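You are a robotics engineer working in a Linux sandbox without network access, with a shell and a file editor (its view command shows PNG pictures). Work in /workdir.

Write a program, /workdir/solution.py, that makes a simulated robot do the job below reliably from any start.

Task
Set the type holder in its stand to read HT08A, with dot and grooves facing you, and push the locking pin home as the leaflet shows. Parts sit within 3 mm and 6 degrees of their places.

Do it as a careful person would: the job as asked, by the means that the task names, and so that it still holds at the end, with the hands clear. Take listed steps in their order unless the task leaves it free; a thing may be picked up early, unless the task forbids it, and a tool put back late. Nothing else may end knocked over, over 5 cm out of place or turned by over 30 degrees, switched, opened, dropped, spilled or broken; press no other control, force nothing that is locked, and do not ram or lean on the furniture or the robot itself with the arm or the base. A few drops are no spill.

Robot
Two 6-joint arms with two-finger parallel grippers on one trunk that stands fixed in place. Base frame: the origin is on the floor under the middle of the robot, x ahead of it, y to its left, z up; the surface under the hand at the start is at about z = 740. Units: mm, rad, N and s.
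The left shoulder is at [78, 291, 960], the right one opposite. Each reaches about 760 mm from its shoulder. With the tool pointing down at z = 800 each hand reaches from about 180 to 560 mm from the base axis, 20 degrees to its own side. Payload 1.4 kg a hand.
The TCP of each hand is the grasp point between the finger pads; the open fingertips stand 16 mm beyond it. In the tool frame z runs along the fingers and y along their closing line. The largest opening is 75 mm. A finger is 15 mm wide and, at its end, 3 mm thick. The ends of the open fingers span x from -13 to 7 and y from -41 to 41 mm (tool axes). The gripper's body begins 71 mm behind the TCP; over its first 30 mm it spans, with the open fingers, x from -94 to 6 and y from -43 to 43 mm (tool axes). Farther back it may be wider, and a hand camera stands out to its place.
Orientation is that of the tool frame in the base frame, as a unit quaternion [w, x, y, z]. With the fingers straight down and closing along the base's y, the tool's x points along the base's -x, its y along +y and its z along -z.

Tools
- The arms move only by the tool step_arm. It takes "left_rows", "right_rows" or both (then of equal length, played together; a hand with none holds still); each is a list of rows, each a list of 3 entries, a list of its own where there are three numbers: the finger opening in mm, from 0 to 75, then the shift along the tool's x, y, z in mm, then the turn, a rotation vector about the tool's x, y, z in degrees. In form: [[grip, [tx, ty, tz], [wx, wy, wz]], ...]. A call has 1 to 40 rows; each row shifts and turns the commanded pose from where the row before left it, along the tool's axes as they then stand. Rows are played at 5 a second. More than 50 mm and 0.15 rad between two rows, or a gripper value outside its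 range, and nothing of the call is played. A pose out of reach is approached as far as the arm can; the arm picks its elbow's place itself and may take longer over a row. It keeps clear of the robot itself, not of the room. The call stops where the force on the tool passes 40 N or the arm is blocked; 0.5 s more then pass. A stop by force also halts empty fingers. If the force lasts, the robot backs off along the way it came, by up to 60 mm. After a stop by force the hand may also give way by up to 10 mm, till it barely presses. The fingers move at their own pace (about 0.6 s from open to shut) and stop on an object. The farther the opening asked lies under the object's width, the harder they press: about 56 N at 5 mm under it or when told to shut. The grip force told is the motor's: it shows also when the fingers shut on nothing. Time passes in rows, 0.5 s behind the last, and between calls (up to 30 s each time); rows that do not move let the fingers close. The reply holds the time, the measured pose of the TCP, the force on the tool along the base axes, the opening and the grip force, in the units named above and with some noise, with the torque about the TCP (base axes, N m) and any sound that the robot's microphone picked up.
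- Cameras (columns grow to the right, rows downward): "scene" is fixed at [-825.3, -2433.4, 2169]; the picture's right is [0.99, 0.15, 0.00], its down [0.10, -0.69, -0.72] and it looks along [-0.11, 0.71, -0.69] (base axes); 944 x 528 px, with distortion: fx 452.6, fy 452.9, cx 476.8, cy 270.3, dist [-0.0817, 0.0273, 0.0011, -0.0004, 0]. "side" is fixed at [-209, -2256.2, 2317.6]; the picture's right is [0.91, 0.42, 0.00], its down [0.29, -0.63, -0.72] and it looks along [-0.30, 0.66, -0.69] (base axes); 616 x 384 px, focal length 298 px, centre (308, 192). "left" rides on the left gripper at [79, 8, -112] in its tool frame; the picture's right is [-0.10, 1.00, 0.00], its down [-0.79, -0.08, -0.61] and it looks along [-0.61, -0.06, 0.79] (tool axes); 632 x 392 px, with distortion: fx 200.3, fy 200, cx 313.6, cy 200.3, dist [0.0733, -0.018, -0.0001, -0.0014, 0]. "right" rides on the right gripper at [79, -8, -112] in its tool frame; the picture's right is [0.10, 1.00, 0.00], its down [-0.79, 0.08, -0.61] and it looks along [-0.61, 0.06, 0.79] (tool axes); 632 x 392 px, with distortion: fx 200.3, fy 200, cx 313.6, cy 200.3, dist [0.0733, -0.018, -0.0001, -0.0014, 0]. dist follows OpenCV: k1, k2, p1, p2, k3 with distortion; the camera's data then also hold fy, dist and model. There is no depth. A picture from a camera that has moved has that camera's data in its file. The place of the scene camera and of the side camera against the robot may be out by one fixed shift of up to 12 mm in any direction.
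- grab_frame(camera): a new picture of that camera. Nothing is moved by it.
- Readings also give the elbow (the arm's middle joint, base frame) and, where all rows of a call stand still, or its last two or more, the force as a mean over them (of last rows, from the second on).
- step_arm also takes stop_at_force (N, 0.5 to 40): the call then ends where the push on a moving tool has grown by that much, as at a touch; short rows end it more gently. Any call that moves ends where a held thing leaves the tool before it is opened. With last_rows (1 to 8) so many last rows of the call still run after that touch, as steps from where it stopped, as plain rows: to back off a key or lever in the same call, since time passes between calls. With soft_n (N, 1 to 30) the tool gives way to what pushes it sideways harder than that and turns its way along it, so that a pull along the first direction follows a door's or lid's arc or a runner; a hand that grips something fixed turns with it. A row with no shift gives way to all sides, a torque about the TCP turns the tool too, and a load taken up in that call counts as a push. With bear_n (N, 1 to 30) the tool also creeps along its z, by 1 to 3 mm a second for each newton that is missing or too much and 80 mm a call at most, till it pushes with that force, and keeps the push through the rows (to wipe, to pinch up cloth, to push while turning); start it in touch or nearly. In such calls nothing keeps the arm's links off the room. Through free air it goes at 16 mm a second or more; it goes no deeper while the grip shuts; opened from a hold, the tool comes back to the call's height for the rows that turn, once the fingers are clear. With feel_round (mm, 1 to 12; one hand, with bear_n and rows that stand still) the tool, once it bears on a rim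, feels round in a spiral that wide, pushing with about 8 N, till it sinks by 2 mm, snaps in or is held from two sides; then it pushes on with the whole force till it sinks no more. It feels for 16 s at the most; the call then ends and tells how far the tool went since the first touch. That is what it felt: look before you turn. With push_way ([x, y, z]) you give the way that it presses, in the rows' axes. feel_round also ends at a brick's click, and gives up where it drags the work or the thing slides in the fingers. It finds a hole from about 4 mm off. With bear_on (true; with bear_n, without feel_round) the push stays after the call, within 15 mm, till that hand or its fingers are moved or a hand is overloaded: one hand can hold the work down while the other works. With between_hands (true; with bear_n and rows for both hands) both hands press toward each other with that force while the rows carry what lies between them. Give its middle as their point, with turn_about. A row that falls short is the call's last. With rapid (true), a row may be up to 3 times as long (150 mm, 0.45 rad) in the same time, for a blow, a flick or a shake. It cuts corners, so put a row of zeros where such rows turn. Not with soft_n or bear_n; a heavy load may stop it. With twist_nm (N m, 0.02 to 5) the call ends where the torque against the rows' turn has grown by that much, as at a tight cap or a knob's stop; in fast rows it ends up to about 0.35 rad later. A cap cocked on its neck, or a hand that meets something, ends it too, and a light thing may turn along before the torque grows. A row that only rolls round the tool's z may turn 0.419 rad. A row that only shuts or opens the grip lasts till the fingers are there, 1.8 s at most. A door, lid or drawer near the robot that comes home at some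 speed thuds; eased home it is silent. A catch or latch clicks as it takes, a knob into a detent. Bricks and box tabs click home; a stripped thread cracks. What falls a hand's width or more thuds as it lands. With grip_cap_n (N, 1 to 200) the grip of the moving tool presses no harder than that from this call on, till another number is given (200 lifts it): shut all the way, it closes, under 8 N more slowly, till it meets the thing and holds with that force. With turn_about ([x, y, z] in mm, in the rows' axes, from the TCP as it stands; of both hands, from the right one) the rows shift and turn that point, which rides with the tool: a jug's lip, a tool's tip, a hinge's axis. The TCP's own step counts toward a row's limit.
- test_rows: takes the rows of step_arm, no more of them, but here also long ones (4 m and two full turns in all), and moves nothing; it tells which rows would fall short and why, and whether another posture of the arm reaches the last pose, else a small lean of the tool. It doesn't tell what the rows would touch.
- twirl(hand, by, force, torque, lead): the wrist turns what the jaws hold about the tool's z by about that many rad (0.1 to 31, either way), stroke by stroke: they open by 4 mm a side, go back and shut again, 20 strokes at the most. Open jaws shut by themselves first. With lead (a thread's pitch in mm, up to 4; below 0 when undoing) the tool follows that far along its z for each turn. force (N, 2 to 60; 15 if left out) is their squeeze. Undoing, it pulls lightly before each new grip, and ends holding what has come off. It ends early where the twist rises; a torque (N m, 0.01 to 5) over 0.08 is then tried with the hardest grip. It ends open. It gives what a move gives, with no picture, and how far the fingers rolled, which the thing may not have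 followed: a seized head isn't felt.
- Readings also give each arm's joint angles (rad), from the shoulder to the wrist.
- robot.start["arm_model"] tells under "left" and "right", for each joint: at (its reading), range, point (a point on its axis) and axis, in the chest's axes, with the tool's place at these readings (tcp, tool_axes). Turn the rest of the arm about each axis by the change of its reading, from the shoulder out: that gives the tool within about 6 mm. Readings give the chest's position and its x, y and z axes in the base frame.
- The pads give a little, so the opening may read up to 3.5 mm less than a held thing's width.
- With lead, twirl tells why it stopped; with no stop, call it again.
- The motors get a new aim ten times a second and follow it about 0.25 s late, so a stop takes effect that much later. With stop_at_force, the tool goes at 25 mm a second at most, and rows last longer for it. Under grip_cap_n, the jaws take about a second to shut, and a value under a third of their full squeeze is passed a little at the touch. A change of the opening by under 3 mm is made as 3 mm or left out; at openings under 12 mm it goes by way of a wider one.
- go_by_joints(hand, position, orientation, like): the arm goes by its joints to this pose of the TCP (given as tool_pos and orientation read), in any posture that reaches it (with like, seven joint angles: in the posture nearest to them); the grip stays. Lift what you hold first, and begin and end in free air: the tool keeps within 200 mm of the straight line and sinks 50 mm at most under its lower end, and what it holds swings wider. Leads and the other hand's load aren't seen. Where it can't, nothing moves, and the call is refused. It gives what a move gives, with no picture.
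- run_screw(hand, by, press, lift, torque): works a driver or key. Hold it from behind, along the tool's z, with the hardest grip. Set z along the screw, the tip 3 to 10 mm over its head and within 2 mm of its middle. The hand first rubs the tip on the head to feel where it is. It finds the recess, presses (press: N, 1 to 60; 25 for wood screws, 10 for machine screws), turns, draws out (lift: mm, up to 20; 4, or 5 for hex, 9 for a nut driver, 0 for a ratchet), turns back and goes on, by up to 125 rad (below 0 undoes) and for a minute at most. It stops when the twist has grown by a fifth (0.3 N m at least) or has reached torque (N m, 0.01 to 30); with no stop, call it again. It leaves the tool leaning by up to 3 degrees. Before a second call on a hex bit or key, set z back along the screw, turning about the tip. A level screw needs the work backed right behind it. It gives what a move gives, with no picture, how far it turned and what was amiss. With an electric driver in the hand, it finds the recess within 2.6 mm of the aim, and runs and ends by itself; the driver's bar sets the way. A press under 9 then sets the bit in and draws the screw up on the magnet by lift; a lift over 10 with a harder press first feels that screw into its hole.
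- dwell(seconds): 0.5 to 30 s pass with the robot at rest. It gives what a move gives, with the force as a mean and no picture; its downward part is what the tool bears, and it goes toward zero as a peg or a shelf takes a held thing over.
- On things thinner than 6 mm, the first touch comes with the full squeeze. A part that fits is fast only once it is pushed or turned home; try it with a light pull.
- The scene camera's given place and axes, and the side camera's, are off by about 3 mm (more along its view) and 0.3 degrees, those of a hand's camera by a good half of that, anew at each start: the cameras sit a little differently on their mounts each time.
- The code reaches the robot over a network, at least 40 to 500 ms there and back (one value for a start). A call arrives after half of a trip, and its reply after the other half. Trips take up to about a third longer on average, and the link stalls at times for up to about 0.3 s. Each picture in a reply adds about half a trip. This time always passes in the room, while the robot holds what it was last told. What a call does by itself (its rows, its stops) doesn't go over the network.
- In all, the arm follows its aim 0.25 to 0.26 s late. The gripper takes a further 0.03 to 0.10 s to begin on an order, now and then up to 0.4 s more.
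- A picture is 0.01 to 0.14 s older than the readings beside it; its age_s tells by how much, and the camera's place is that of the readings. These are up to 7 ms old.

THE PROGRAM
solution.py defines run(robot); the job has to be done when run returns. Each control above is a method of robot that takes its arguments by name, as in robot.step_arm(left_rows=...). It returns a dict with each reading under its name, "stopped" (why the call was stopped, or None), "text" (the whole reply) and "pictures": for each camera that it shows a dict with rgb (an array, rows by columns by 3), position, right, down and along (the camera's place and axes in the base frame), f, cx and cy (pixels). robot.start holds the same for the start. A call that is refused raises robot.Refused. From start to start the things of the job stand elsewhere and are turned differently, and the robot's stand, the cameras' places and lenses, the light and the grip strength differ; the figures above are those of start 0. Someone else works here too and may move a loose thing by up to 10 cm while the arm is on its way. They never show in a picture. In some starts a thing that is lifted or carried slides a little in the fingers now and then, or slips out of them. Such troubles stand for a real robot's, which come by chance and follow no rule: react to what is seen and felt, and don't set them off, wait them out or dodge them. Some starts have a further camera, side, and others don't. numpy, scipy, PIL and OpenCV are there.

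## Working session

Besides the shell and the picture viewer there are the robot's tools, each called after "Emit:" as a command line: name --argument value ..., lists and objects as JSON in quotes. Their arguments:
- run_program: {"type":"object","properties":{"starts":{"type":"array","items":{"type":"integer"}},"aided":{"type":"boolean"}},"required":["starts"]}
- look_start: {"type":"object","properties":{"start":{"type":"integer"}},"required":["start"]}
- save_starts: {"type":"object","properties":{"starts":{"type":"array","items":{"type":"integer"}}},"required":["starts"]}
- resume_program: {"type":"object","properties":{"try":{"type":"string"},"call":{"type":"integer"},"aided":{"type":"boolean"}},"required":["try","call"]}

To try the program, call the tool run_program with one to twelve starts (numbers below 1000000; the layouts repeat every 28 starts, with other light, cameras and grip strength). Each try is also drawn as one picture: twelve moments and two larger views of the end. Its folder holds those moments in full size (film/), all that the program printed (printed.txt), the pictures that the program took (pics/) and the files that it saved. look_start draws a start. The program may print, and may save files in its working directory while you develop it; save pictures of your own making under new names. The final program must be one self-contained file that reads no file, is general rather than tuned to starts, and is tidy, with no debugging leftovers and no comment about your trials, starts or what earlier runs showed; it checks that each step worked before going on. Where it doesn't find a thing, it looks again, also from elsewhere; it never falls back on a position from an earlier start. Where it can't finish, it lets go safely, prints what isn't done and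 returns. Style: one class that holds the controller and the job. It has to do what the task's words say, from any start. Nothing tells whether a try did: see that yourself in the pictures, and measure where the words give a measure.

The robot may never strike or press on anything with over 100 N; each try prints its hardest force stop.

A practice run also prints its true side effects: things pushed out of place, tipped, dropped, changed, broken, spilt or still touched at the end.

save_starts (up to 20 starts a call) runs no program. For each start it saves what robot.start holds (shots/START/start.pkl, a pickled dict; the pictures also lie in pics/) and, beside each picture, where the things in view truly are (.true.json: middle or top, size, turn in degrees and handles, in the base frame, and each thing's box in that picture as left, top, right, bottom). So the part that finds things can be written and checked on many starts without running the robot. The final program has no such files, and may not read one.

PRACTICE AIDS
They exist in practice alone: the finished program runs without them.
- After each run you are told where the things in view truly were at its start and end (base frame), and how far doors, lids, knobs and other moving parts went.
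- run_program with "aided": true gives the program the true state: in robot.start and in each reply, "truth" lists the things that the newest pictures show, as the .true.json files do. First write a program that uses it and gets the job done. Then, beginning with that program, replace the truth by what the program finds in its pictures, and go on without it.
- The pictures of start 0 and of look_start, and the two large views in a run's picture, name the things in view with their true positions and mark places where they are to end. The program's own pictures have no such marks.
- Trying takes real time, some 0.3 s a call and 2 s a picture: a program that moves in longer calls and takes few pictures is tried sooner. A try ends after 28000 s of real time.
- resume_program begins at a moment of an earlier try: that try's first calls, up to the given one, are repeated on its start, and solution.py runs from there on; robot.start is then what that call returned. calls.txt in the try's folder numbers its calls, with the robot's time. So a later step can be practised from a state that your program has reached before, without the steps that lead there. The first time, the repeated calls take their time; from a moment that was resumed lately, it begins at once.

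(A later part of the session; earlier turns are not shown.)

```bash
cd /workdir; cat src/n_find.py src/p_plan.py
```

```text
    # ------------------------------------------------------------ looking

    def look_at(self, hand, points, liking, reach=(175, 215, 270)):
        """A picture of the points from the free place whose line of sight is liked best, or None."""
        arm, points, here = self.arms[hand], np.array(points), self.tool(hand)
        targets = apply(arm.mount, (np.array(reach)[:, None, None] * unit([(0, 0, 1), (0, -1, 3)])).reshape(-1, 3))
        poses = (shift(*points.mean(axis=0)) @ OUTLOOKS[:, None] @ shift(*-targets.T)).reshape(-1, 4, 4)
        poses = np.concatenate([[here], poses[solve_joints(arm, poses)[1] > 0.12]])
        sights = (poses @ arm.mount)[:, :3, 3] - points.mean(axis=0)
        merits = (liking(unit(sights)) - np.maximum(norm(sights), reach[0]) / 700 - angle_between(poses, here) / 1500
                  - norm(poses[:, :3, 3] - here[:3, 3]) / 4000 + 0.1 * (np.arange(len(poses)) == 0))
        order, tried = np.argsort(-merits), 0
        things = [thing for thing in self.things if box_distance(apply(inv(thing.pose), points), thing.shape.boxes).min() > 0]
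        for some in np.array_split(order, len(order) // 60 + 1):
            for i in some[(self.clearance(hand, poses[some]) > 18) & (self.arm_gap(hand, poses[some]) > 25)]:
                view = Record(lens=arm.lens, pose=poses[i] @ true_mount(arm))
                view.clear = erode(self.clear_pixels(hand, view), 9)
                ray = points.mean(axis=0) + np.outer(np.arange(25, 150, 5), unit(sights[i]))
                if in_sight(view, points, things).all() and (self.room is None or room_distance(self.room, ray).min() > 0):
                    if i == 0 or self.travel(hand, poses[i]):
                        return self.look(hand)
                    tried += 1
                    if tried > 3:
                        return None
        return None

    def look_from(self, points, direction, reach=(175, 215, 270)):
        """A picture of the points from about this direction, by the free hand that is better placed."""
        middle, free = np.mean(points, axis=0), [hand for hand in HANDS if not self.arms[hand].held]

        def nearest_sight(hand):
            arm = self.arms[hand]
            poses = shift(*middle) @ OUTLOOKS @ shift(*-apply(arm.mount, reach[0] * EZ))
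            sights = unit((poses @ arm.mount)[:, :3, 3] - middle) @ direction
            return np.max(sights * (solve_joints(arm, poses)[1] > 0.12)) - norm(self.tool(hand)[:3, 3] - middle) / 4000

        for hand in sorted(free, key=nearest_sight, reverse=True):
            other = other_hand(hand)
            if other in free and norm(self.tool(other)[:2, 3] - middle[:2]) < 250:
                self.travel(other, PARKED[other])
            view = self.look_at(hand, points, lambda sights: 2 * sights @ direction, reach)
            if view:
                return view
        return None

    def look_round(self, point, count=6):
        """Pictures of a place and its surroundings from all sides."""
        point = np.r_[point[:2], TABLE + 45]
        views = [self.look_from([point], unit([np.cos(angle), np.sin(angle), 1.1 + 0.7 * (k % 2)]), (230, 270))
                 for k, angle in enumerate(np.linspace(0, 2 * np.pi, count, endpoint=False))]
        return [view for view in views if view]

    def survey(self, turn=0):
        """Pictures of the whole table from both hands."""
        views = []
        for hand in HANDS[::-1]:
            self.park(other_hand(hand))
            for place in SURVEY[hand]:
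                pose = leaning(*place) @ rz(turn)
                if solve_joints(self.arms[hand], pose)[1] > 0.03 and self.travel(hand, pose):
                    views.append(self.look(hand))
        return views

    def calibrate(self, views):
        for hand, arm in self.arms.items():
            own = [view for view in views if view.hand == hand]
            arm.hue = table_hue(own)
            for view in own:
                mark_table(view, arm.hue)
        for reach, cell, sigma, step in ((16, 3, 5, 16), (8, 1.5, 1.5, 28), (4, 1.2, 0.7, 24)):
            miss = adjust_errors(self.arms, views, match_table(views, reach, cell, step), sigma)
        return miss

    # ------------------------------------------------------------ finding things

    def take_stock(self):
        """Calibrates the arms, finds the stand and the parts, and maps what else is on the table."""
        views = self.survey()
        self.calibrate(views)
        for turn in (20, -20, None):
            solid, extent = hull(vote(views))
            self.stand = find_fixture(STAND, views, solid, extent, 25)
            if self.stand and self.stand.agreement > 0.4:
                break
            if turn is None:
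                raise Trouble("the stand isn't found")
            views = views[::2] + self.survey(turn)
        self.things, self.fixed = [self.stand], [self.stand]
        self.area = extent & (VOXELS[:, 1].reshape(GRID)[..., 0] > self.stand.pose[1, 3] - 330)
        for shape, name in ((TYPE_BLOCK, None), (HOLDER, "holder"), (HOLDER_BLOCK, None), (PIN, "pin"), (TYPE, "type")):
            if name:
                self.search(shape, views, self.area)
            else:
                block = find_fixture(shape, views, solid, self.area, 45, self.things)
                self.things += [block] if block and block.agreement > 0.4 else []
        self.room = map_room(views, self.things, self.stand)

    def search(self, shape, views, area):
        """Looks in pictures for parts of a shape and takes note of those that show well."""
        votes = vote(views)
        if shape is TYPE:
            found = [thing for thing in find_types(views, votes, area[..., None], self.things)
                     if thing.evidence > READABLE or thing.agreement > 0.57]
        elif shape is HOLDER:
            found = [find_holder(views, hull(votes)[0], area, self.things)]
        else:
            found = [find_pin(views, votes, area, self.things)]
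        for thing in found:
            if thing and (shape is TYPE or thing.agreement > (0.44 if shape is HOLDER else 0.36)):
                self.things.append(thing)
                thing.name = thing.name if shape is TYPE else "holder" if shape is HOLDER else "pin"
                self.enrol(thing)

    def enrol(self, thing):
        """Files a part under its name, in place of any earlier sighting."""
        if thing.shape is not TYPE or thing.evidence > READABLE:
            earlier = self.parts.get(thing.name, thing)
            if earlier is not thing and not any(earlier is other for other in self.fixed):
                self.forget(earlier)
            self.parts.setdefault(thing.name, thing)

    def forget(self, thing):
        self.things = [other for other in self.things if other is not thing]
        self.parts = {name: part for name, part in self.parts.items() if part is not thing}

    def inspect(self, thing):
        """Looks at a part from more sides until it is sure what it is and which way it faces."""
        views, thing.inspected = [], True
        normals = np.vstack([-EY, EY, EZ, -EZ, EX, -EX]) @ thing.pose[:3, :3].T
        for normal in normals[normals[:, 2] > -0.6][:6 if thing.shape is TYPE else 2]:
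            if thing.sure:
                break
            rim = np.max(thing.shape.boxes[0] @ thing.pose[:3, :3].T @ normal)
            view = self.look_from([thing.pose[:3, 3] + (rim + 1) * normal], unit(normal + 0.6 * EZ))
            views += [view] if view else []
            if views and thing.shape is TYPE:
                refit(thing, views, spread(0.8, 1), others=self.others(thing), reaches=(3, 2, 1.5))
                read_type(thing, [view] if view else [], self.others(thing))
                if len(views) > 1 and thing.agreement < 0.35:
                    self.lose(thing)
                    return False
                self.enrol(thing)
            elif views:
                turn_to_dot(thing, views, self.others(thing))
        return thing.sure

    # ------------------------------------------------------------ planning

    def effort(self, hand, tools, lift=35):
        """A quick guess of how awkward it is to come down to each tool pose; inf where it can't be done."""
        tilt = np.degrees(np.arccos(np.clip(-tools[:, 2, 2], -1, 1)))
        costs, some = np.full(len(tools), np.inf), np.flatnonzero(tilt < 62)
        some = some[(np.min(tools[some, 2] @ HAND_CORNERS.T, axis=1) > TABLE + 1)
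                    & (np.max(tools[some, 1] @ HAND_CORNERS.T, axis=1) < self.room.wall - 12)]
        margin = solve_joints(self.arms[hand], np.array([tools[some], shift(z=lift) @ tools[some]]))[1].min(axis=0)
        costs[some] = np.where(margin > 0.08, (tilt[some] / 35) ** 2 + 0.1 / np.maximum(margin, 0.08), np.inf)
        return costs

    def access(self, hand, thing, pose, grasps):
        """The cost of each grasp of a thing at a pose, and the opening to come with."""
        costs, openings = self.effort(hand, pose @ grasps), np.zeros(len(grasps))
        some = np.flatnonzero(np.isfinite(costs))
        tools, best = pose @ grasps[some], np.full(len(some), np.inf)
        for play, cost in ((16, 0), (8, 1.5)):
            opening, trying = round(thing.shape.width + play), np.flatnonzero(best > cost + 1)
            way = moved(tools[trying], np.array([0, 12, 30])[:, None, None] * way_up(tools[trying])).reshape(-1, 4, 4)
            room = self.clearance(hand, way, opening, apart=[thing])
            if thing.shape is HOLDER:
                room[box_distance(apply(inv(pose) @ way, hand_points(opening)[0][::3]), HOLDER.boxes).min(axis=1) < 3] = 0
            cost = cost + crowding(room.reshape(3, -1).min(axis=0))
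            openings[some[trying[cost < best[trying]]]] = opening
            best[trying] = np.minimum(best[trying], cost)
        costs[some] += best
        return costs, openings

    def seating(self, hand, thing, seat, grasps):
        """The cost of seating a part with each grasp."""
        stages = [seat_pose(seat, seat.hover, 0, seat.lean), seat_pose(seat, -1, 0, seat.lean),
                  seat_pose(seat, -seat.least), seat_pose(seat, -seat.depth)]
        costs = seat.cost + np.max([self.effort(hand, stage @ grasps, 0) for stage in stages[:3]], axis=0)
        some = np.flatnonzero(np.isfinite(costs))
        room = [self.clearance(hand, stage @ grasps[some], thing.shape.width + 4, apart=[thing]) for stage in stages]
        costs[some] += crowding(np.min(room[:3], axis=0)) + 1.0 * (room[3] < 1.5)
        return costs

    def resting_places(self, thing):
        """Poses in which a part could stand on open parts of the table, and their costs."""
        spots = lattice(range(240, 600, 20), range(-200, 400, 20), [TABLE + 7]).astype(float)
        radii, angles = np.arange(0, 105, 8), np.radians(np.arange(0, 360, 15))
        P = spots[:, None, None] + radii[:, None, None] * np.c_[np.cos(angles), np.sin(angles), 0 * angles]
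        free = np.all((self.distance(P, [thing]) > 6) & at_voxels(self.room.table[..., None], P), axis=2)
        room = radii[np.cumprod(free, axis=1).sum(axis=1) - 1] * free[:, 0]
        costs = (120 / (room + 1.0) + norm(spots - thing.pose[:3, 3]) / 400 + norm(spots - self.stand.pose[:3, 3]) / 600
                 + 9 * (room < thing.shape.reach + 12) + 9 * (norm(spots - self.stand.pose[:3, 3]) < 110))
        places = distinct(shift(*spots.T - 7 * EZ[:, None]), -costs, 8, np.zeros((1, 3)), 70)
        costs = costs[cKDTree(spots).query(places[:, :3, 3])[1]]
        rests = [(place @ rz(yaw) @ rest, near + cost) for place, near in zip(places, costs) if near < 9
                 for rest, cost in thing.shape.rests for yaw in range(0, 360, 45)]
        return np.array([pose for pose, _ in rests]).reshape(-1, 4, 4), np.array([cost for _, cost in rests])

    def plan(self, thing, seats):
        """The next carry of a part: to its seat, else to where it can be gripped anew. None if there is no way."""
        grasps, weak, bearer = thing.shape.grasps, thing.shape.costs, self.holding(thing)
        if bearer:
            grasps, weak = np.concatenate([grasps, [inv(thing.grip)]]), np.r_[weak, np.inf]
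            start, openings = np.full((2, 2, len(grasps)), np.inf)
            start[HANDS.index(bearer), -1] = 0
        else:
            start, openings = np.swapaxes([self.access(hand, thing, thing.pose, grasps) for hand in HANDS], 0, 1)
            start += weak

        def carry(costs, **goal):
            side, k = np.unravel_index(costs.argmin(), costs.shape)[-2:]
            return Record(hand=HANDS[side], grasp=grasps[k], opening=openings[side, k], cost=costs.min(), **goal)

        direct, finish = None, np.inf
        if seats:
            ways = np.array([[self.seating(hand, thing, seat, grasps) for hand in HANDS] for seat in seats])
            finish, k = ways.min(axis=0), np.min(start + ways, axis=(1, 2)).argmin()
            direct = carry(start + ways[k], seat=seats[k])
            if direct.cost < finish.min() + REGRASP:
                return direct
        rests, prices = self.resting_places(thing)
        efforts = np.array([[self.effort(hand, rest @ grasps) for hand in HANDS] for rest in rests]) + crowding(16)
        checked = []
        while len(rests) and len(checked) < 16:
            onward, worth = finish, prices
            for _ in range(3 if seats else 0):
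                worth = prices + REGRASP + np.min(efforts + weak + onward, axis=(1, 2))
                onward = np.minimum(finish, np.min(efforts + worth[:, None, None], axis=0))
            costs = np.min(start + efforts, axis=(1, 2)) + worth
            costs[checked] -= 0.3 * len(checked)
            k = costs.argmin()
            if not costs[k] < (direct.cost if direct else np.inf):
                break
            if k in checked:
                return carry(start + efforts[k] + worth[k], seat=None, rest=rests[k])
            efforts[k] = [self.access(hand, thing, rests[k], grasps)[0] for hand in HANDS]
            checked.append(k)
        return direct if direct and direct.cost < np.inf else None
```

```bash
cd /workdir; cat src/q_job.py src/g_hold.py
```

```text
    # ------------------------------------------------------------ handling

    def check_place(self, hand, thing):
        """Makes sure from the hand's camera that a part still lies where it was."""
        view, before = self.look(hand), thing.pose
        refit(thing, [view], spread((2, 2, 0.4), (0.4, 0.4, 3)), across_view(view, before[:3, 3], 3) * [1, 1, 0],
              self.others(thing), reaches=(3, 2, 1.5, 1.5), wobble=0.2)
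        if thing.samples < 25:
            thing.pose = before
        elif thing.agreement < 0.33 or norm(thing.pose[:3, 3] - before[:3, 3]) > 5:
            self.lose(thing)
            raise Trouble(f"the {title(thing.name)} is not where it was")

    def pick(self, thing, step):
        hand, arm = step.hand, self.arms[step.hand]
        tool = thing.pose @ step.grasp
        self.move(hand, self.raised(hand, tool, way_up(tool)), [tool])
        self.check_place(hand, thing)
        arm.grip = step.opening
        self.straight(hand, moved(thing.pose @ step.grasp, 28 * way_up(tool)), 14)
        self.check_place(hand, thing)
        tool = thing.pose @ step.grasp
        self.straight(hand, moved(tool, 3 * way_up(tool)), 6)
        self.settle(hand, moved(tool, 3 * way_up(tool)))
        self.straight(hand, tool, 2)
        self.set_grip(hand, 0)
        arm.held, thing.grip = thing, inv(step.grasp)
        self.check_hold(hand)
        self.rise(hand)
        self.check_hold(hand)

    def check_hold(self, hand):
        thing = self.arms[hand].held
        if not -3.5 < self.opening(hand) - thing.shape.width < 1.5:
            self.arms[hand].held = None
            self.lose(thing)
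            raise Trouble(f"the {title(thing.name)} is not in the grip")

    def lose(self, thing):
        self.last_seen[thing.name] = thing.pose[:3, 3]
        self.forget(thing)

    def two_views(self, hand, points, axis, anchored):
        """Pictures from this hand and, from across its line of sight, from the other."""
        eye = unit((self.tool(hand) @ self.arms[hand].mount)[:3, 3] - np.mean(points, axis=0))
        across = self.look_at(other_hand(hand), points, lambda sights: np.abs(np.cross(eye, sights) @ axis))
        views = [self.look(hand)] + ([across] if across else [])
        held = [arm.held for arm in self.arms.values() if arm.held]
        for view in views:
            if anchored:
                before = view.pose
                view.agreement = anchor(view, self.fixed, self.others(*self.fixed) + held)
                view.pose = view.pose if view.agreement > 0.25 else before
        return views

    def measure_grip(self, hand, points, axis, anchored):
        """Finds how the part sits in the hand; if anchored, the arm's own error at the stand is counted in."""
        thing = self.arms[hand].held
        self.check_hold(hand)
        views, others = self.two_views(hand, points, axis, anchored), self.others()
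        tool = views[0].pose @ inv(true_mount(self.arms[hand]))
        x, z, pitch = lattice(np.arange(-10, 11, 2), np.arange(-10, 11, 2), np.arange(-30, 31, 3)).T
        slid = tool @ shift(x, 0, z + PAD) @ ry(pitch) @ shift(z=-PAD) @ thing.grip
        slid = distinct(slid, edge_score(thing.shape.sketch, slid, views, 1), 3, thing.shape.boxes[0], 6)
        fits = [refit(Record(shape=thing.shape, pose=pose), views, spread((3, 0.7, 3), (0.7, 4, 0.7), tool),
                      others=others, wobble=0.3 if anchored else 0.8) for pose in (tool @ thing.grip, *slid)]
        best = max(fits, key=lambda fit: fit.agreement + 0.05 * (fit is fits[0]))
        thing.pose, thing.agreement = best.pose, best.agreement
        thing.grip = inv(tool) @ best.pose
        return inv(self.tool(hand)) @ best.pose

    def let_go(self, hand):
        arm = self.arms[hand]
        thing, arm.held = arm.held, None
        self.set_grip(hand, thing.shape.width + 9)
        self.rise(hand)
        self.set_grip(hand, 75)

    def set_down(self, hand, thing, rest):
        self.move(hand, self.raised(hand, rest @ inv(thing.grip)), [rest @ inv(thing.grip)])
        self.straight(hand, shift(z=25) @ rest @ inv(thing.grip), 12)
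        self.measure_grip(hand, [apply(thing.pose, thing.shape.centre) - 10 * EZ], EZ, False)
        tool = rest @ inv(thing.grip)
        if not self.access(hand, thing, rest, inv(thing.grip)[None])[0][0] < np.inf:
            return self.rise(hand)
        self.straight(hand, shift(z=3) @ tool, 6)
        self.settle(hand, shift(z=3) @ tool)
        self.follow(hand, between(shift(z=3) @ tool, shift(z=-1) @ tool, 4),
                    np.outer(np.arange(4) > 1, -thing.shape.weight * EZ))
        self.let_go(hand)
        thing.pose = rest

    def insert(self, hand, thing, seat):
        """Leads the part in: leaning into the hole's mouth, across to its far wall, upright and down."""
        axis, mouth = seat.hole[:3, 2], seat.hole[:3, 3]
        down, across = -seat.press * axis, seat.slide * seat.hole[:3, :3] @ unit(seat.low)
        grip = thing.grip

        def tool(height, aside=0.0, lean=seat.lean):
            return seat_pose(seat, height, aside, lean) @ inv(grip)

        def stage(A, B, count, first, last):
            self.follow(hand, between(A, B, count), np.linspace(first, last, count), apply(grip @ seat.foot, seat.low))
            return apply(inv(seat.hole) @ self.tool(hand) @ grip @ seat.foot, seat.low) - seat.low

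        self.move(hand, self.raised(hand, tool(seat.hover, 2)), [tool(0), tool(-seat.least, 0, 0)])
        for height, aside in ((seat.hover, 2), (6, -seat.bias / 2)):
            self.straight(hand, tool(height, aside), 8)
            grip = self.measure_grip(hand, [mouth + 2 * axis, apply(thing.pose @ seat.foot, -EZ)], axis, True)
            if not self.seating(hand, thing, seat, inv(grip)[None])[0] < np.inf:
                return self.rise(hand)
        self.straight(hand, tool(3, -seat.bias), 2)
        self.settle(hand, tool(3, -seat.bias), 0.7)
        stage(tool(3, -seat.bias), tool(-2, -seat.bias), 4, 0 * down, down)
        at = stage(tool(-2, -seat.bias), tool(-3.5, 1.5 * (seat.slide > 0)), 6, down, down + across)
        found = shift(*seat.hole[:3, :2] @ at[:2])
        at = stage(found @ tool(at[2]), found @ tool(-5, 0, 0), 8, down + across, down + across / 2)
        found = shift(*seat.hole[:3, :2] @ at[:2])
        depths = np.linspace(seat.least, seat.depth, 9)
        room = self.clearance(hand, [tool(-depth, 0, 0) for depth in depths], apart=[thing])
        depth = depths[np.flatnonzero(np.r_[room[1:] < 1.5, True])[0]]
        at = stage(found @ tool(at[2], 0, 0), found @ tool(-depth, 0, 0), int(depth / 4) + 4, down, down)
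        if at[2] > -min(0.6 * depth, 12):
            self.straight(hand, tool(seat.hover), 6)
            raise Trouble(f"the {title(thing.name)} didn't go in")
        if depth == seat.depth:
            found = shift(*seat.hole[:3, :2] @ at[:2])
            at = stage(found @ tool(at[2], 0, 0), found @ tool(-depth - 1, 0, 0), 6, down, -seat.push * axis)
        self.follow(hand, [self.tool(hand)], -thing.shape.weight * EZ)
        self.let_go(hand)
        self.check_seat(hand, thing, seat)

    def check_seat(self, hand, thing, seat):
        """Measures how far the part stands out of its seat."""
        axis, home = seat.hole[:3, 2], seat_pose(seat, -seat.depth)
        thing.pose = home
        end = apply(home, thing.shape.skin)
        views = self.two_views(hand, [seat.hole[:3, 3] + axis * (np.max((end - seat.hole[:3, 3]) @ axis) + 1)], axis, True)
        refit(thing, views, spread((0.7, 0.7, 4), 1.2, seat.hole), np.outer(np.arange(-1, seat.depth + 3, 0.7), axis),
              self.others(thing), reaches=(2, 2, 1.5, 1.5), wobble=0.3)
        thing.proud = (thing.pose[:3, 3] - home[:3, 3]) @ axis
        if thing.agreement < 0.33:
            self.lose(thing)
            raise Trouble(f"the {title(thing.name)} isn't seen in its place")
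        if thing.proud < 1.8:
            self.fixed.append(thing)

    # ------------------------------------------------------------ the job

    def seats(self, name):
        if name == "holder":
            return holder_seats(self.stand)
        return pin_seats(self.parts["holder"]) if name == "pin" else type_seats(self.parts["holder"], WORD.index(name))

    def carry(self, thing, seats=()):
        """One carry of a part towards its seat or, without one, to an open place."""
        step = self.plan(thing, seats)
        if step is None:
            raise Trouble(f"no way to grip the {title(thing.name)}")
        if not self.holding(thing):
            self.pick(thing, step)
        if step.seat:
            self.insert(step.hand, thing, step.seat)
        else:
            self.set_down(step.hand, thing, step.rest)

    def done(self, name):
        return any(thing is self.parts.get(name) for thing in self.fixed)

    def unread(self):
        return [thing for thing in self.things if thing.shape is TYPE and self.parts.get(thing.name) is not thing]

    def find(self, name):
        """One more effort to find a part: where it was last seen, among unread types, or all over the table."""
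        shape = {"holder": HOLDER, "pin": PIN}.get(name, TYPE)
        unread = self.unread() if shape is TYPE else []
        fresh = [thing for thing in unread if not hasattr(thing, "inspected")]
        loose = [thing for thing in unread if thing.pose[2, 3] < TABLE + 19 or set(LETTERS) - set(WORD) <= set(self.parts)]
        if name in self.last_seen:
            point = self.last_seen.pop(name)
            near = norm(VOXELS[:, :2] - point[:2]).reshape(GRID)[..., 0] < 190
            self.search(shape, self.look_round(point), self.area & near)
        elif fresh:
            self.inspect(max(fresh, key=merit))
        elif loose:
            thing = max(loose, key=merit)
            del thing.inspected
            self.carry(thing)
        else:
            self.surveys += 1
            self.search(shape, self.survey(20 * (-1) ** self.surveys), self.area)

    def advance(self, name):
        """The next thing to be done for a part."""
        thing = self.parts.get(name)
        for arm in self.arms.values():
            if arm.held and arm.held is not thing:
                return self.carry(arm.held)
        if thing is None:
            return self.find(name)
        if not thing.sure and not self.holding(thing) and not self.inspect(thing):
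            return self.carry(thing) if self.parts.get(name) is thing else None
        return self.carry(thing, self.seats(name))

    def recover(self):
        """Brings both hands up clear, open unless they still hold a part."""
        for hand, arm in self.arms.items():
            try:
                if arm.held:
                    self.check_hold(hand)
                    self.rise(hand)
            except Trouble as trouble:
                print(trouble)
            if not arm.held and arm.grip < 75:
                self.set_grip(hand, max(arm.grip, 24, self.opening(hand) + 9))
                self.rise(hand)
                self.set_grip(hand, 75)

    def work(self):
        if self.room is None:
            self.take_stock()
        for name in ("holder", *WORD, "pin"):
            for _ in range(14):
                if not self.done(name):
                    try:
                        self.advance(name)
                    except Trouble as trouble:
                        print(trouble)
                        self.recover()
            if not self.done(name):
                raise Trouble(f"the {title(name)} is not in its place")
        for hand in HANDS:
            self.park(hand)


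# ---------------------------------------------------------------- ways to hold and seat the parts

PAD = 10.0  # from the TCP to the middle of a fingertip's pad
REGRASP = 5.0  # the cost of setting a part down to grip it anew
HAND_CORNERS = np.insert(hand_points(30)[0][ConvexHull(hand_points(30)[0]).vertices], 3, 1, axis=1)
PAD_POINTS = np.array([(x, 0, z) for z in range(14, -14, -2) for x in range(6, -34, -2)
                       if x > np.interp(-z, -FINGER[:, 0], FINGER[:, 1])], float)


def grasps_on(box, turns, across, along, weight, centre):
    """Tool poses that pinch a box along the y axis of each turn, and what each costs for a weak hold."""
    x, z, pitch = lattice(across, along, np.arange(-180, 180, 10)).T
    tools = (shift(*box.mean(axis=0)) @ turns[:, None] @ shift(x, 0, z) @ ry(pitch) @ shift(z=-PAD)).reshape(-1, 4, 4)
    touching = box_distance(apply(tools, PAD_POINTS), box[None]) < 0
    tools, touching = tools[touching.sum(axis=1) > 16], touching[touching.sum(axis=1) > 16]
    share = touching / touching.sum(axis=1, keepdims=True)
    middle = share @ PAD_POINTS
    patch = np.sum(share * norm(PAD_POINTS - middle[:, None]), axis=1)
    lever = norm((apply(inv(tools), [centre])[:, 0] - middle)[:, ::2])
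    return tools, (10 + 0.15 * weight * lever) / patch + 0.1 * np.abs(middle[:, 0] + 2)


def equip(shape, width, weight, centre, holds, rests):
    """Adds to a shape its grasps and its poses of rest on a table, with their costs."""
    shape.width, shape.weight, shape.centre = width, weight, np.array(centre, float)
    shape.reach = norm(shape.skin - centre).max()
    shape.grasps, shape.costs = map(np.concatenate, zip(*[grasps_on(*hold, weight, centre) for hold in holds]))
    shape.rests = [(shift(z=-apply(turn, shape.skin)[:, 2].min()) @ turn @ shift(*-shape.centre * [1, 1, 0]), cost)
                   for turn, cost in rests]


equip(TYPE, 14.0, 0.6, (0, 0, 0),
      [(TYPE.boxes[0], rz((0, 90, 180, 270)), (-3, 0, 3), (-10, 0, 6, 11, 15, 18))],
      [(rx(0), 0), (rx(90), 2), (ry(90), 2)])
equip(HOLDER, 27.0, 4.6, (0, 0, -21),
      [(HOLDER.boxes[0], rz((0, 180)), (-30, -15, 0, 15, 30), (-5, 0, 4)),
       (HOLDER.boxes[0], rx((-90, 90)), (-36, -28, -20, 20, 28, 36), (-6, 0, 6))],
      [(rx(0), 0.5), (ry(90), 1), (ry(-90), 1)])
equip(PIN, 14.0, 0.4, (-12, 0, 0),
      [(PIN.boxes[1], (rx((-20, 0, 20))[:, None] @ rz((0, 180))).reshape(-1, 4, 4), (-3, 0, 3), (0, 2, 4))],
      [(ry(-2.9), 0)])
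PIN.costs += 3 * norm(PIN.grasps[:, 0, :3] + [np.cos(0.45), 0, np.sin(0.45)])


def holder_seats(stand):
    """Ways to seat a part: the hole's mouth (z outward), the part's foot, and how the foot is led in."""
    return [Record(hole=stand.pose @ shift(z=SEAT), foot=shift(z=-HOLDER_HEIGHT), depth=39.0, least=39.0, cost=0.0,
                   low=SHANK_RADIUS * way, lean=9.0, bias=3.0, hover=25.0, press=3.0, slide=2.5, push=8.0)
            for way in (EX, -EY)]


def type_seats(holder, slot):
    return [Record(hole=holder.pose @ shift((slot - 2) * SLOT_PITCH), foot=shift(z=-TYPE_HALF[2]), depth=SLOT_DEPTH,
                   least=8.0, cost=cost, low=np.array([7.0, back, 0]), lean=9.0, bias=3.5, hover=33.0,
                   press=1.5, slide=1.5, push=4.0) for back, cost in ((7, 0.0), (-7, 0.3))]


def pin_seats(holder):
    return [Record(hole=holder.pose @ shift(*PIN_HOLE) @ ry(90) @ rz(roll), foot=shift(-PIN_SHAFT) @ ry(90),
                   depth=PIN_SHAFT, least=PIN_SHAFT - 6, cost=0.0, low=0 * EX, lean=0.0, bias=0.0, hover=22.0,
                   press=2.0, slide=0.0, push=20.0) for roll in (0, -20, 20)]


def seat_pose(seat, height, aside=0.0, lean=0.0):
    """The part's pose with its foot so far out of the hole, moved and leaning towards its low point."""
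    way = unit(seat.low)
    return (seat.hole @ shift(*(seat.low + aside * way + height * EZ))
            @ frame(rotation(np.cross(EZ, way) * np.radians(lean))) @ shift(*-seat.low) @ inv(seat.foot))


def way_up(tools):
    """The steepest way up that the part between open fingers doesn't bar."""
    return unit(EZ - tools[..., :3, 1] * tools[..., 2:3, 1])


def moved(M, by):
    return shift(*np.moveaxis(by, -1, 0)) @ M


def crowding(room):
    """The cost of having only so much room."""
    return np.where(room > 1, 6 / (1 + np.maximum(room, 1)), np.inf)


def title(name):
    return f"type {name}" if len(name) == 1 else name
```

```bash
cd /workdir; cat src/b_cam.py src/c_hand.py dev/dbg.py
```

```text
# ---------------------------------------------------------------- cameras

def camera_pose(picture):
    return axes_frame([picture["right"], picture["down"], picture["along"]], picture["position"])


def lens_of(picture):
    return Record(f=np.array([picture["f"], picture.get("fy", picture["f"])]),
                  centre=np.array([picture["cx"], picture["cy"]]),
                  dist=list(picture.get("dist", [0] * 5))[:4], size=picture["rgb"].shape[1::-1])


def distort(lens, x, y):
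    k1, k2, p1, p2 = lens.dist
    r2 = x * x + y * y
    gain = 1 + r2 * (k1 + k2 * r2)
    return (x * gain + 2 * p1 * x * y + p2 * (r2 + 2 * x * x),
            y * gain + 2 * p2 * x * y + p1 * (r2 + 2 * y * y))


def to_pixels(lens, Q):
    """Pixels of points in the camera's frame; far outside the picture if it can't see them."""
    z = np.maximum(Q[..., 2], 1e-3)
    x, y = np.clip(Q[..., 0] / z, -9, 9), np.clip(Q[..., 1] / z, -9, 9)
    uv = np.stack(distort(lens, x, y), axis=-1) * lens.f.astype(x.dtype) + lens.centre.astype(x.dtype)
    uv[(z < 1) | (x * x + y * y > 3.6)] = -1000
    return uv.astype(np.float32)


def project(view, P):
    return to_pixels(view.lens, (P - view.pose[:3, 3]) @ view.pose[:3, :3])


def to_rays(lens, uv):
    target = (np.asarray(uv, float) - lens.centre) / lens.f
    xy = target.copy()
    for _ in range(8):
        xy += 0.9 * (target - np.stack(distort(lens, xy[..., 0], xy[..., 1]), axis=-1))
    return np.concatenate([xy, np.ones(xy.shape[:-1] + (1,))], axis=-1)


def rays(view, uv):
    return unit(to_rays(view.lens, uv) @ view.pose[:3, :3].T)


def at_height(view, uv, z):
    d = rays(view, uv)
    return view.pose[:3, 3] + d * ((z - view.pose[2, 3]) / np.minimum(d[..., 2], -1e-3))[..., None]


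def sample(image, uv, how=cv2.INTER_LINEAR):
    """Picture values at any array of pixel places; 0 outside."""
    flat = np.asarray(uv, np.float32).reshape(-1, 2)
    padded = np.zeros((len(flat) // 512 * 512 + 512, 2), np.float32)
    padded[:len(flat)] = flat
    values = cv2.remap(image, padded.reshape(-1, 512, 2), None, how)
    return values.reshape((-1,) + image.shape[2:])[:len(flat)].reshape(uv.shape[:-1] + image.shape[2:])


def lookup(mask, uv):
    return sample(mask, uv, cv2.INTER_NEAREST)


def blur(image, sigma):
    return cv2.GaussianBlur(np.asarray(image, np.float32), (0, 0), sigma)


def erode(mask, size):
    return cv2.erode(mask.astype(np.uint8), np.ones((size, size), np.uint8))


def dilate(mask, size):
    return cv2.dilate(mask.astype(np.uint8), np.ones((size, size), np.uint8))


def peak_offset(before, peak, after):
    return 0.5 * (before - after) / (before - 2 * peak + after - 1e-9)


# ---------------------------------------------------------------- self-calibration
# An arm's errors: joint offsets, camera mount, sag under load and backlash, six numbers each.

ERROR_SPREAD = np.r_[np.radians([2.0] * 6), [1.2] * 3, np.radians([0.2] * 3),
                     np.radians([0.01, 0.2, 0.2, 1, 1, 1]), np.radians([0.1] * 6)]
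JOINT_SCATTER = np.radians([0.06, 0.06, 0.06, 0.12, 0.12, 0.12])


def joint_error(arm, load, lag):
    return arm.errors[:6] + arm.errors[12:18] * load + arm.errors[18:] * lag


def true_mount(arm):
    return arm.mount @ frame(rotation(arm.errors[9:12]), arm.errors[6:9])


def place_view(arm, view):
    """Puts the view where the arm's errors say; gives the derivatives by them and by the joints."""
    frames = link_frames(arm, view.q + joint_error(arm, view.load, view.lag) + view.scatter)
    view.tool = frames[6]
    view.pose = view.tool @ true_mount(arm)
    by_joint = jacobian(frames, view.pose[:3, 3])
    by_mount = np.kron(np.eye(2), view.pose[:3, :3])
    return np.hstack([by_joint, by_mount, by_joint * view.load, by_joint * view.lag]), by_joint


def match_table(views, reach, cell, step, half=16):
    """Rows (view, view, ray, ray) that meet on the same spot of the table's mottled top."""
    x, y = np.meshgrid(np.arange(120, 750, cell), np.arange(-330, 470, cell), indexing="ij")
    ground = np.stack([x, y, np.full_like(x, TABLE)], axis=-1).astype(np.float32)

    def flattened(view):
        uv = project(view, ground)
        eye = view.pose[:3, 3]
        mask = (lookup(view.table, uv) * (norm(ground - eye) < 2.2 * (eye[2] - TABLE))).astype(np.float32)
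        shade = sample(view.shade, uv) * mask
        fine, coarse = (blur(shade, s) / (blur(mask, s) + 1e-4) for s in (0.8, 4))
        return np.clip(fine - coarse, -0.04, 0.04) * mask, cv2.blur(mask, (2 * half + 1,) * 2)

    flat = [flattened(view) for view in views]
    rim, matches = half + reach, [np.zeros((0, 8))]
    for i, (texture, cover) in enumerate(flat):
        spots = rim + step * np.argwhere(cover[rim:-rim:step, rim:-rim:step] > 0.8)
        for j in range(i + 1, len(views)):
            pairs = []
            for a, b in spots[flat[j][1][spots[:, 0], spots[:, 1]] > 0.6]:
                score = cv2.matchTemplate(flat[j][0][a - rim:a + rim + 1, b - rim:b + rim + 1],
                                          texture[a - half:a + half + 1, b - half:b + half + 1],
                                          cv2.TM_CCORR_NORMED)
                _, best, _, (v, u) = cv2.minMaxLoc(score)
                if best > 0.65 and 0 < u < 2 * reach and 0 < v < 2 * reach:
                    moved = [u + peak_offset(*score[u - 1:u + 2, v]) - reach,
                             v + peak_offset(*score[u, v - 1:v + 2]) - reach, 0]
                    pairs.append([ground[a, b], ground[a, b] + cell * np.array(moved)])
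            if pairs:
                seen = [apply(inv(views[k].pose), P) for k, P in zip((i, j), np.swapaxes(pairs, 0, 1))]
                matches.append(np.c_[np.tile([i, j], (len(pairs), 1)), seen[0], seen[1]])
    return np.vstack(matches)


def adjust_errors(arms, views, matches, sigma):
    """Fits the arms' errors to the matches; gives the miss (mm) of each match."""
    n, count = len(matches), len(views)
    first, second = matches[:, 0].astype(int), matches[:, 1].astype(int)
    prior = 1 / np.r_[ERROR_SPREAD, ERROR_SPREAD, np.tile(JOINT_SCATTER, count)] ** 2
    columns = np.c_[first[:, None] * 6 + np.arange(6), second[:, None] * 6 + np.arange(6)]
    for _ in range(8):
        chain = np.zeros((6 * count, len(prior)))
        for i, view in enumerate(views):
            rows, k = slice(6 * i, 6 * i + 6), 24 * HANDS.index(view.hand)
            chain[rows, k:k + 24], chain[rows, 48 + 6 * i:54 + 6 * i] = place_view(arms[view.hand], view)
        poses = np.array([view.pose for view in views])

        def landing(index, ray):
            d = np.einsum("nij,nj->ni", poses[index, :3, :3], ray)
            way = d * ((TABLE - poses[index, 2, 3]) / d[:, 2])[:, None]
            along = np.eye(2, 3) - (d[:, :2] / d[:, 2:])[:, :, None] * EZ
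            return (poses[index, :3, 3] + way)[:, :2], np.concatenate([along, -along @ skew(way)], axis=2)

        (a, Ja), (b, Jb) = landing(first, matches[:, 2:5]), landing(second, matches[:, 5:8])
        height = (poses[first, 2, 3] + poses[second, 2, 3] - 2 * TABLE)[:, None]
        scale = 540 / height / sigma
        miss = (a - b) * scale
        J = np.concatenate([Ja, -Jb], axis=2) * scale[:, :, None]
        J[:, :, [2, 8]] -= (miss / height)[:, :, None]
        J = sparse.csr_matrix((J.ravel(), (np.repeat(np.arange(2 * n), 12), np.repeat(columns, 2, 0).ravel())),
                              shape=(2 * n, 6 * count))
        weight = np.repeat(1 / (1 + norm(miss) ** 2), 2)
        x = np.concatenate([arms[hand].errors for hand in HANDS] + [view.scatter for view in views])
        H = chain.T @ (J.T @ sparse.diags(weight) @ J).toarray() @ chain + np.diag(prior)
        x -= np.linalg.solve(H, chain.T @ (J.T @ (weight * miss.ravel())) + prior * x)
        arms["left"].errors, arms["right"].errors = x[:24], x[24:48]
        for view, scatter in zip(views, x[48:].reshape(-1, 6)):
            view.scatter = scatter
    for view in views:
        place_view(arms[view.hand], view)
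    return norm(miss) * sigma


# ---------------------------------------------------------------- the hand's own shape

# A finger from tip to root: z, far edge in x, thickness (tool frame, mm).
FINGER = np.array([(15, -7, 3), (0, -20, 5.5), (-13, -33, 8), (-32, -56, 16), (-42, -87, 20),
                   (-53, -96, 25), (-70, -96, 25)])
FINGER_BACK = 7.0
HAND_BOXES = [((-95, -44, -101), (7, 44, -68)), ((-80, -36, -145), (-8, 36, -101)),
              ((-8, -24, -135), (70, 24, -112)), ((64, -30, -146), (101, 30, -101)),
              ((-82, -40, -205), (-6, 40, -145))]
HAND_OUTLINE = np.array([((-96, -62, -205), (7, 62, -32)), ((-56, -54, -32), (7, 54, 15)),
                         ((7, -30, -146), (101, 30, -101))], float)
TRUNK = np.array([((-110, -490, 830), (150, 490, 902)), ((-110, -40, 900), (-20, 40, 1500)),
                  ((20, 250, 900), (130, 350, 1020)), ((20, -350, 900), (130, -250, 1020))], float)


def spaced(a, b, gap):
    return np.linspace(a, b, max(2, int(np.ceil(np.max(np.abs(np.subtract(b, a))) / gap)) + 1))


def box_skin(low, high, gap):
    P = np.stack(np.meshgrid(*[spaced(a, b, gap) for a, b in zip(low, high)]), axis=-1).reshape(-1, 3)
    return P[np.any((P == low) | (P == high), axis=1)]


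@lru_cache(maxsize=None)
def hand_pieces(opening, gap=10.0):
    """Points on the convex pieces of a hand."""
    pieces = []
    for side in (-1, 1):
        for a, b in zip(FINGER, FINGER[1:]):
            fine = gap * (0.6 if b[0] > -20 else 1.2)
            pieces.append(np.array([(x, side * (opening / 2 + y), z)
                                    for z, edge, thick in spaced(a, b, 1.5 * fine)
                                    for x in spaced(edge, FINGER_BACK, fine) for y in (0, thick)]))
    return pieces + [box_skin(low, high, 1.6 * gap) for low, high in HAND_BOXES]


@lru_cache(maxsize=None)
def hand_points(opening):
    """Points on a hand and the room to allow round each."""
    P = np.unique(np.vstack(hand_pieces(opening, 9.0)[:4] + hand_pieces(opening, 9.0)[6:10]
                            + hand_pieces(opening, 14.0)[4:6] + hand_pieces(opening, 14.0)[10:]), axis=0)
    return P, np.interp(P[:, 2], (-70, -10, 5), (7, 2, 0))


def box_distance(P, boxes):
    """How far points lie outside the nearest of some boxes."""
    d = np.abs(P[..., None, :] - boxes.mean(axis=1)) - (boxes[:, 1] - boxes[:, 0]) / 2
    return (norm(np.maximum(d, 0)) + np.minimum(d.max(axis=-1), 0)).min(axis=-1)


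def fill_hull(mask, uv):
    uv = uv[uv[:, 0] > -900]
    if len(uv) > 2:
        cv2.fillConvexPoly(mask, cv2.convexHull(np.round(uv).astype(np.int32)), 1)


def own_hand_mask(lens, mount, opening):
    mask = np.zeros(lens.size[::-1], np.uint8)
    for piece in hand_pieces(opening, 7.0)[:-3]:
        fill_hull(mask, to_pixels(lens, apply(inv(mount), piece)))
    return dilate(mask, 5)


def arm_beads(frames):
    """Centres and radii of balls that cover an arm from the shoulder to the wrist."""
    p = frames[..., :3, 3]
    t = np.linspace(0, 1, 6)[:, None]
    beads = [p[..., i, None, :] * (1 - t) + p[..., i + 1, None, :] * t for i in (1, 2)]
    return np.concatenate(beads + [p[..., 4:5, :]], axis=-2), np.r_[[50.0] * 6, 62, 60, 55, 50, 45, 42, 45]


def other_arm_mask(view, frames, opening):
    mask = np.zeros(view.lens.size[::-1], np.uint8)
    for piece in hand_pieces(round(opening)):
        fill_hull(mask, project(view, apply(frames[6], piece)))
    ball = unit(box_skin((-1, -1, -1), (1, 1, 1), 0.5))
    for centre, radius in zip(*arm_beads(frames)):
        fill_hull(mask, project(view, centre + radius * ball))
    return dilate(mask, 5)


# ---------------------------------------------------------------- colours

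def add_colours(view):
    logs = np.log(blur(view.rgb, 0.8) + 3)
    view.shade = logs.mean(axis=2)
    logs = blur(logs, 0.8)
    view.hue = logs[..., :2] - logs[..., 1:]


def table_pixels(view):
    x, y = np.meshgrid(np.arange(200, 620, 5), np.arange(-200, 380, 5))
    uv = project(view, np.stack([x, y, 0 * x + TABLE], axis=-1).reshape(-1, 3))
    return uv[lookup(view.clear, uv) > 0]


def table_hue(views):
    """The commonest hue over the work area."""
    hues = np.vstack([sample(view.hue, table_pixels(view)) for view in views])
    hue = np.median(hues, axis=0)
    for _ in range(6):
        hue = hues[np.all(np.abs(hues - hue) < [0.04, 0.06], axis=1)].mean(axis=0)
    return hue


UNSEEN, BARE, WOOD, BLACK, BRASS, RED, OTHER, KNOWN = range(8)


def mark_table(view, hue):
    """Sorts the pixels by colour."""
    tint = view.hue - hue.astype(np.float32)
    warm, yellow = tint[..., 0], tint[..., 1]
    like = (np.abs(warm) < 0.06) & (np.abs(yellow) < 0.085) & (view.shade > np.log(40)) & (view.clear > 0)
    view.table = erode(dilate(erode(like, 5), 5), 5)
    view.bright = np.median(view.shade[view.table > 0]) if view.table.any() else np.log(120)
    view.grey = view.rgb.mean(axis=2, dtype=np.float32) / np.float32(np.exp(view.bright))
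    light = view.shade - view.bright
    steep = norm(np.dstack(np.gradient(view.shade))) > 0.055
    gloss = (yellow < -0.1) & (warm - 0.4 * yellow > 0.045) & (warm < 0.08) & (light < 0)
    black = erode(dilate(view.clear * ((light < -0.95) | (erode(gloss, 2) > 0)), 5), 5)
    view.kinds = (view.clear * np.select(
        [black > 0, warm > 0.75, (yellow > 0.45) & (yellow > 2 * warm + 0.15), (warm > 0.12) & (yellow > 0.1),
         dilate(erode(like & ~steep & (light > -0.6), 3), 3) > 0],
        [BLACK, RED, BRASS, WOOD, BARE], OTHER)).astype(np.uint8)
import sys,pickle,time,os
sys.path.insert(0,'/workdir/dev')
from sol import *
np.set_printoptions(precision=2,suppress=True,linewidth=190)
DOWN=ry(180)
class Logged:
    def __init__(s,r): s.r=r; s.start=r.start; s.log=[('start',{},r.start)]; s.Refused=r.Refused
    def __getattr__(s,n):
        def f(**kw):
            o=getattr(s.r,n)(**kw); s.log.append((n,kw,o)); return o
        return f
    def save(s): pickle.dump(s.log,open('log.pkl','wb'))
class Fake:
    class Refused(Exception): pass
    def __init__(s,L): s.start=L[0][2]
    def grab_frame(s,camera): return s.next
def load(run):
    import glob
    d=glob.glob(f'/workdir/runs/{int(run):03d}_*')[0] if str(run).isdigit() else run
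    L=pickle.load(open(d+'/log.pkl','rb'))
    if L[0][2].get('clock',0)>0: L[0]=('start',{},pickle.load(open('/workdir/shots/%d/start.pkl'%int(d.split('start')[-1]),'rb')))
    r=Fake(L); j=TypeSetter(r); j.dir=d; j.L=L
    return j
def views(j,upto=None):
    j.views=[]
    for i,(n,kw,o) in enumerate(j.L[1:],1):
        if 'clock' in o: j.note(o)
        if n=='grab_frame':
            j.robot.next=o; v=TypeSetter.look(j,kw['camera']); v.call=i; v.truth=o.get('truth'); j.views.append(v)
            if upto and len(j.views)>=upto: break
    return j.views
def showcal(j):
    for h,a in j.arms.items():
        p=a.errors; print(h,'off',np.degrees(p[:6]),'mount',p[6:9],np.degrees(p[9:12]),'sag',np.degrees(p[12:18]),'back',np.degrees(p[18:]))
def grid(ims,cols=3,out='/workdir/pics/m.png'):
    ims=[np.dstack([i]*3) if i.ndim==2 else i for i in ims]
    rows=[ims[i:i+cols] for i in range(0,len(ims),cols)]
    rows=[np.hstack([np.pad(i,((0,max(j.shape[0] for j in r)-i.shape[0]),(0,3),(0,0))) for i in r]) for r in rows if r]
    W=max(r.shape[1] for r in rows); cv2.imwrite(out,np.vstack([np.pad(r,((0,3),(0,W-r.shape[1]),(0,0))) for r in rows])[...,::-1].astype(np.uint8))
def euler(M): return Rotation.from_matrix(M[:3,:3]).as_euler('xyz',True)
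def draw(v,things,size=460,pad=14,gain=1.,dots=True,centre=None,others=()):
    U=[project(v,outline(t.shape,t.pose,v,[o for o in [*things,*others] if o is not t])[0]) for t in things]
    A=project(v,np.vstack([apply(t.pose,t.shape.skin) for t in (things if centre is None else [centre])])); A=A[A[:,0]>-900]
    if not len(A): return np.zeros((size,size,3),np.uint8)
    c=(A.min(0)+A.max(0))/2;h=(A.max(0)-A.min(0)).max()/2+pad; s=size/2/h
    W=np.array([[s,0,s*(h-c[0])],[0,s,s*(h-c[1])]]);im=cv2.warpAffine(v.rgb,W,(size,size),flags=cv2.INTER_CUBIC)
    im=np.clip(255*(im/255.*gain)**(0.8 if gain>1 else 1),0,255).astype(np.uint8)
    if dots:
      for u,col in zip(U,[(0,255,0),(255,255,0),(255,0,255),(0,255,255)]*9):
        for p in u@W[:,:2].T+W[:,2]: cv2.circle(im,tuple(int(x) for x in p*16),12,col,-1,cv2.LINE_AA,4)
    return im
def thing(shape,pose): return Record(shape=shape,pose=pose)
def seterr(j,f='/workdir/dev/err11.pkl'):
    for h,(e,hue) in pickle.load(open(f,'rb')).items(): j.arms[h].errors=e; j.arms[h].hue=hue
    return j
def ps(M): return f'{M[:3,3]} {euler(M)}'
import glob
SETS={int(d.split('start')[-1]):d for d in sorted(glob.glob('/workdir/runs/01[789]_*')) if os.path.exists(d+'/log.pkl') and os.path.getsize(d+'/log.pkl')>1e7}
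NAMES={'figure eight type':'8','figure zero type':'0','type holder':'holder','locking pin':'pin',**{f'letter {c} type':c.upper() for c in 'ahtvmx'}}
def dataset(s,fresh=False):
    j=load(SETS[s]); V=views(j); f=f'/workdir/dev/ck/cal{s}.pkl'
    if fresh or not os.path.exists(f):
        t=time.time(); miss=j.calibrate(V); print(s,'cal',len(miss),np.median(miss).round(2),round(time.time()-t,1))
        pickle.dump(({h:(a.errors,a.hue) for h,a in j.arms.items()},[v.scatter for v in V]),open(f,'wb'))
    E,S=pickle.load(open(f,'rb'))
    for h,(e,hue) in E.items(): j.arms[h].errors=e; j.arms[h].hue=hue
    for v,sc in zip(V,S): v.scatter=sc; place_view(j.arms[v.hand],v); mark_table(v,j.arms[v.hand].hue)
    j.T={NAMES.get(t['name'],t['name']):t for v in V for t in v.truth}
    return j,V
PAL=np.array([(0,0,60),(200,200,200),(200,120,40),(0,0,0),(255,255,0),(255,0,0),(0,140,255),(0,200,0)],np.uint8)
def topimg(a,lo,hi,k=2.2):
    im=cv2.applyColorMap(np.clip((a[::-1,::-1]-lo)/(hi-lo)*255,0,255).astype(np.uint8),cv2.COLORMAP_TURBO)[...,::-1]
    return cv2.resize(im,None,fx=k,fy=k,interpolation=cv2.INTER_NEAREST)
def tilt(M): return np.degrees(np.arccos(np.clip(M[2,2],-1,1)))
def nearest(j,p):
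    n=min(j.T,key=lambda n:norm(np.array(j.T[n]['centre'])-p)); return n,np.round(p-j.T[n]['centre'],1)
def basics(s,fresh=False):
    j,V=dataset(s); f=f'/workdir/dev/ck/bas{s}.pkl'; W=vote(V); solid,ext=hull(W)
    if fresh or not os.path.exists(f):
        st=find_fixture(STAND,V,solid,ext,25); H=find_holder(V,solid,ext,[st]); P=find_pin(V,W,ext,[st,H]); pickle.dump([t.pose for t in (st,H,P)],open(f,'wb'))
    B=[thing(sh,p) for sh,p in zip((STAND,HOLDER,PIN),pickle.load(open(f,'rb')))]
    return j,V,W,solid,ext,B

def stocked(s,fresh=False):
    f=f'/workdir/dev/ck/stock{s}.pkl'
    if fresh or not os.path.exists(f):
        j,V=dataset(s); j.survey=lambda: V; j.calibrate=lambda v: None; t=time.time(); j.take_stock(); print('stock',round(time.time()-t,1))
        del j.survey,j.calibrate,j.views,j.L; j.robot=None; j.reply={k:v for k,v in j.reply.items() if k!='pictures'}; dump(j,f)
    return undump(f)
SHAPES=dict(TYPE=TYPE,HOLDER=HOLDER,STAND=STAND,PIN=PIN,TYPE_BLOCK=TYPE_BLOCK,HOLDER_BLOCK=HOLDER_BLOCK)
def dump(o,f):
    class P(pickle.Pickler):
        def persistent_id(s,x): return next((k for k,v in SHAPES.items() if v is x),None)
    with open(f,'wb') as h: P(h).dump(o)
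def undump(f):
    class U(pickle.Unpickler):
        def persistent_load(s,k): return SHAPES[k]
    return U(open(f,'rb')).load()
def gdesc(G): return f"{G[:3,3]+PAD*G[:3,2]} x{G[:3,0].round(1)} z{G[:3,2].round(1)}"
```

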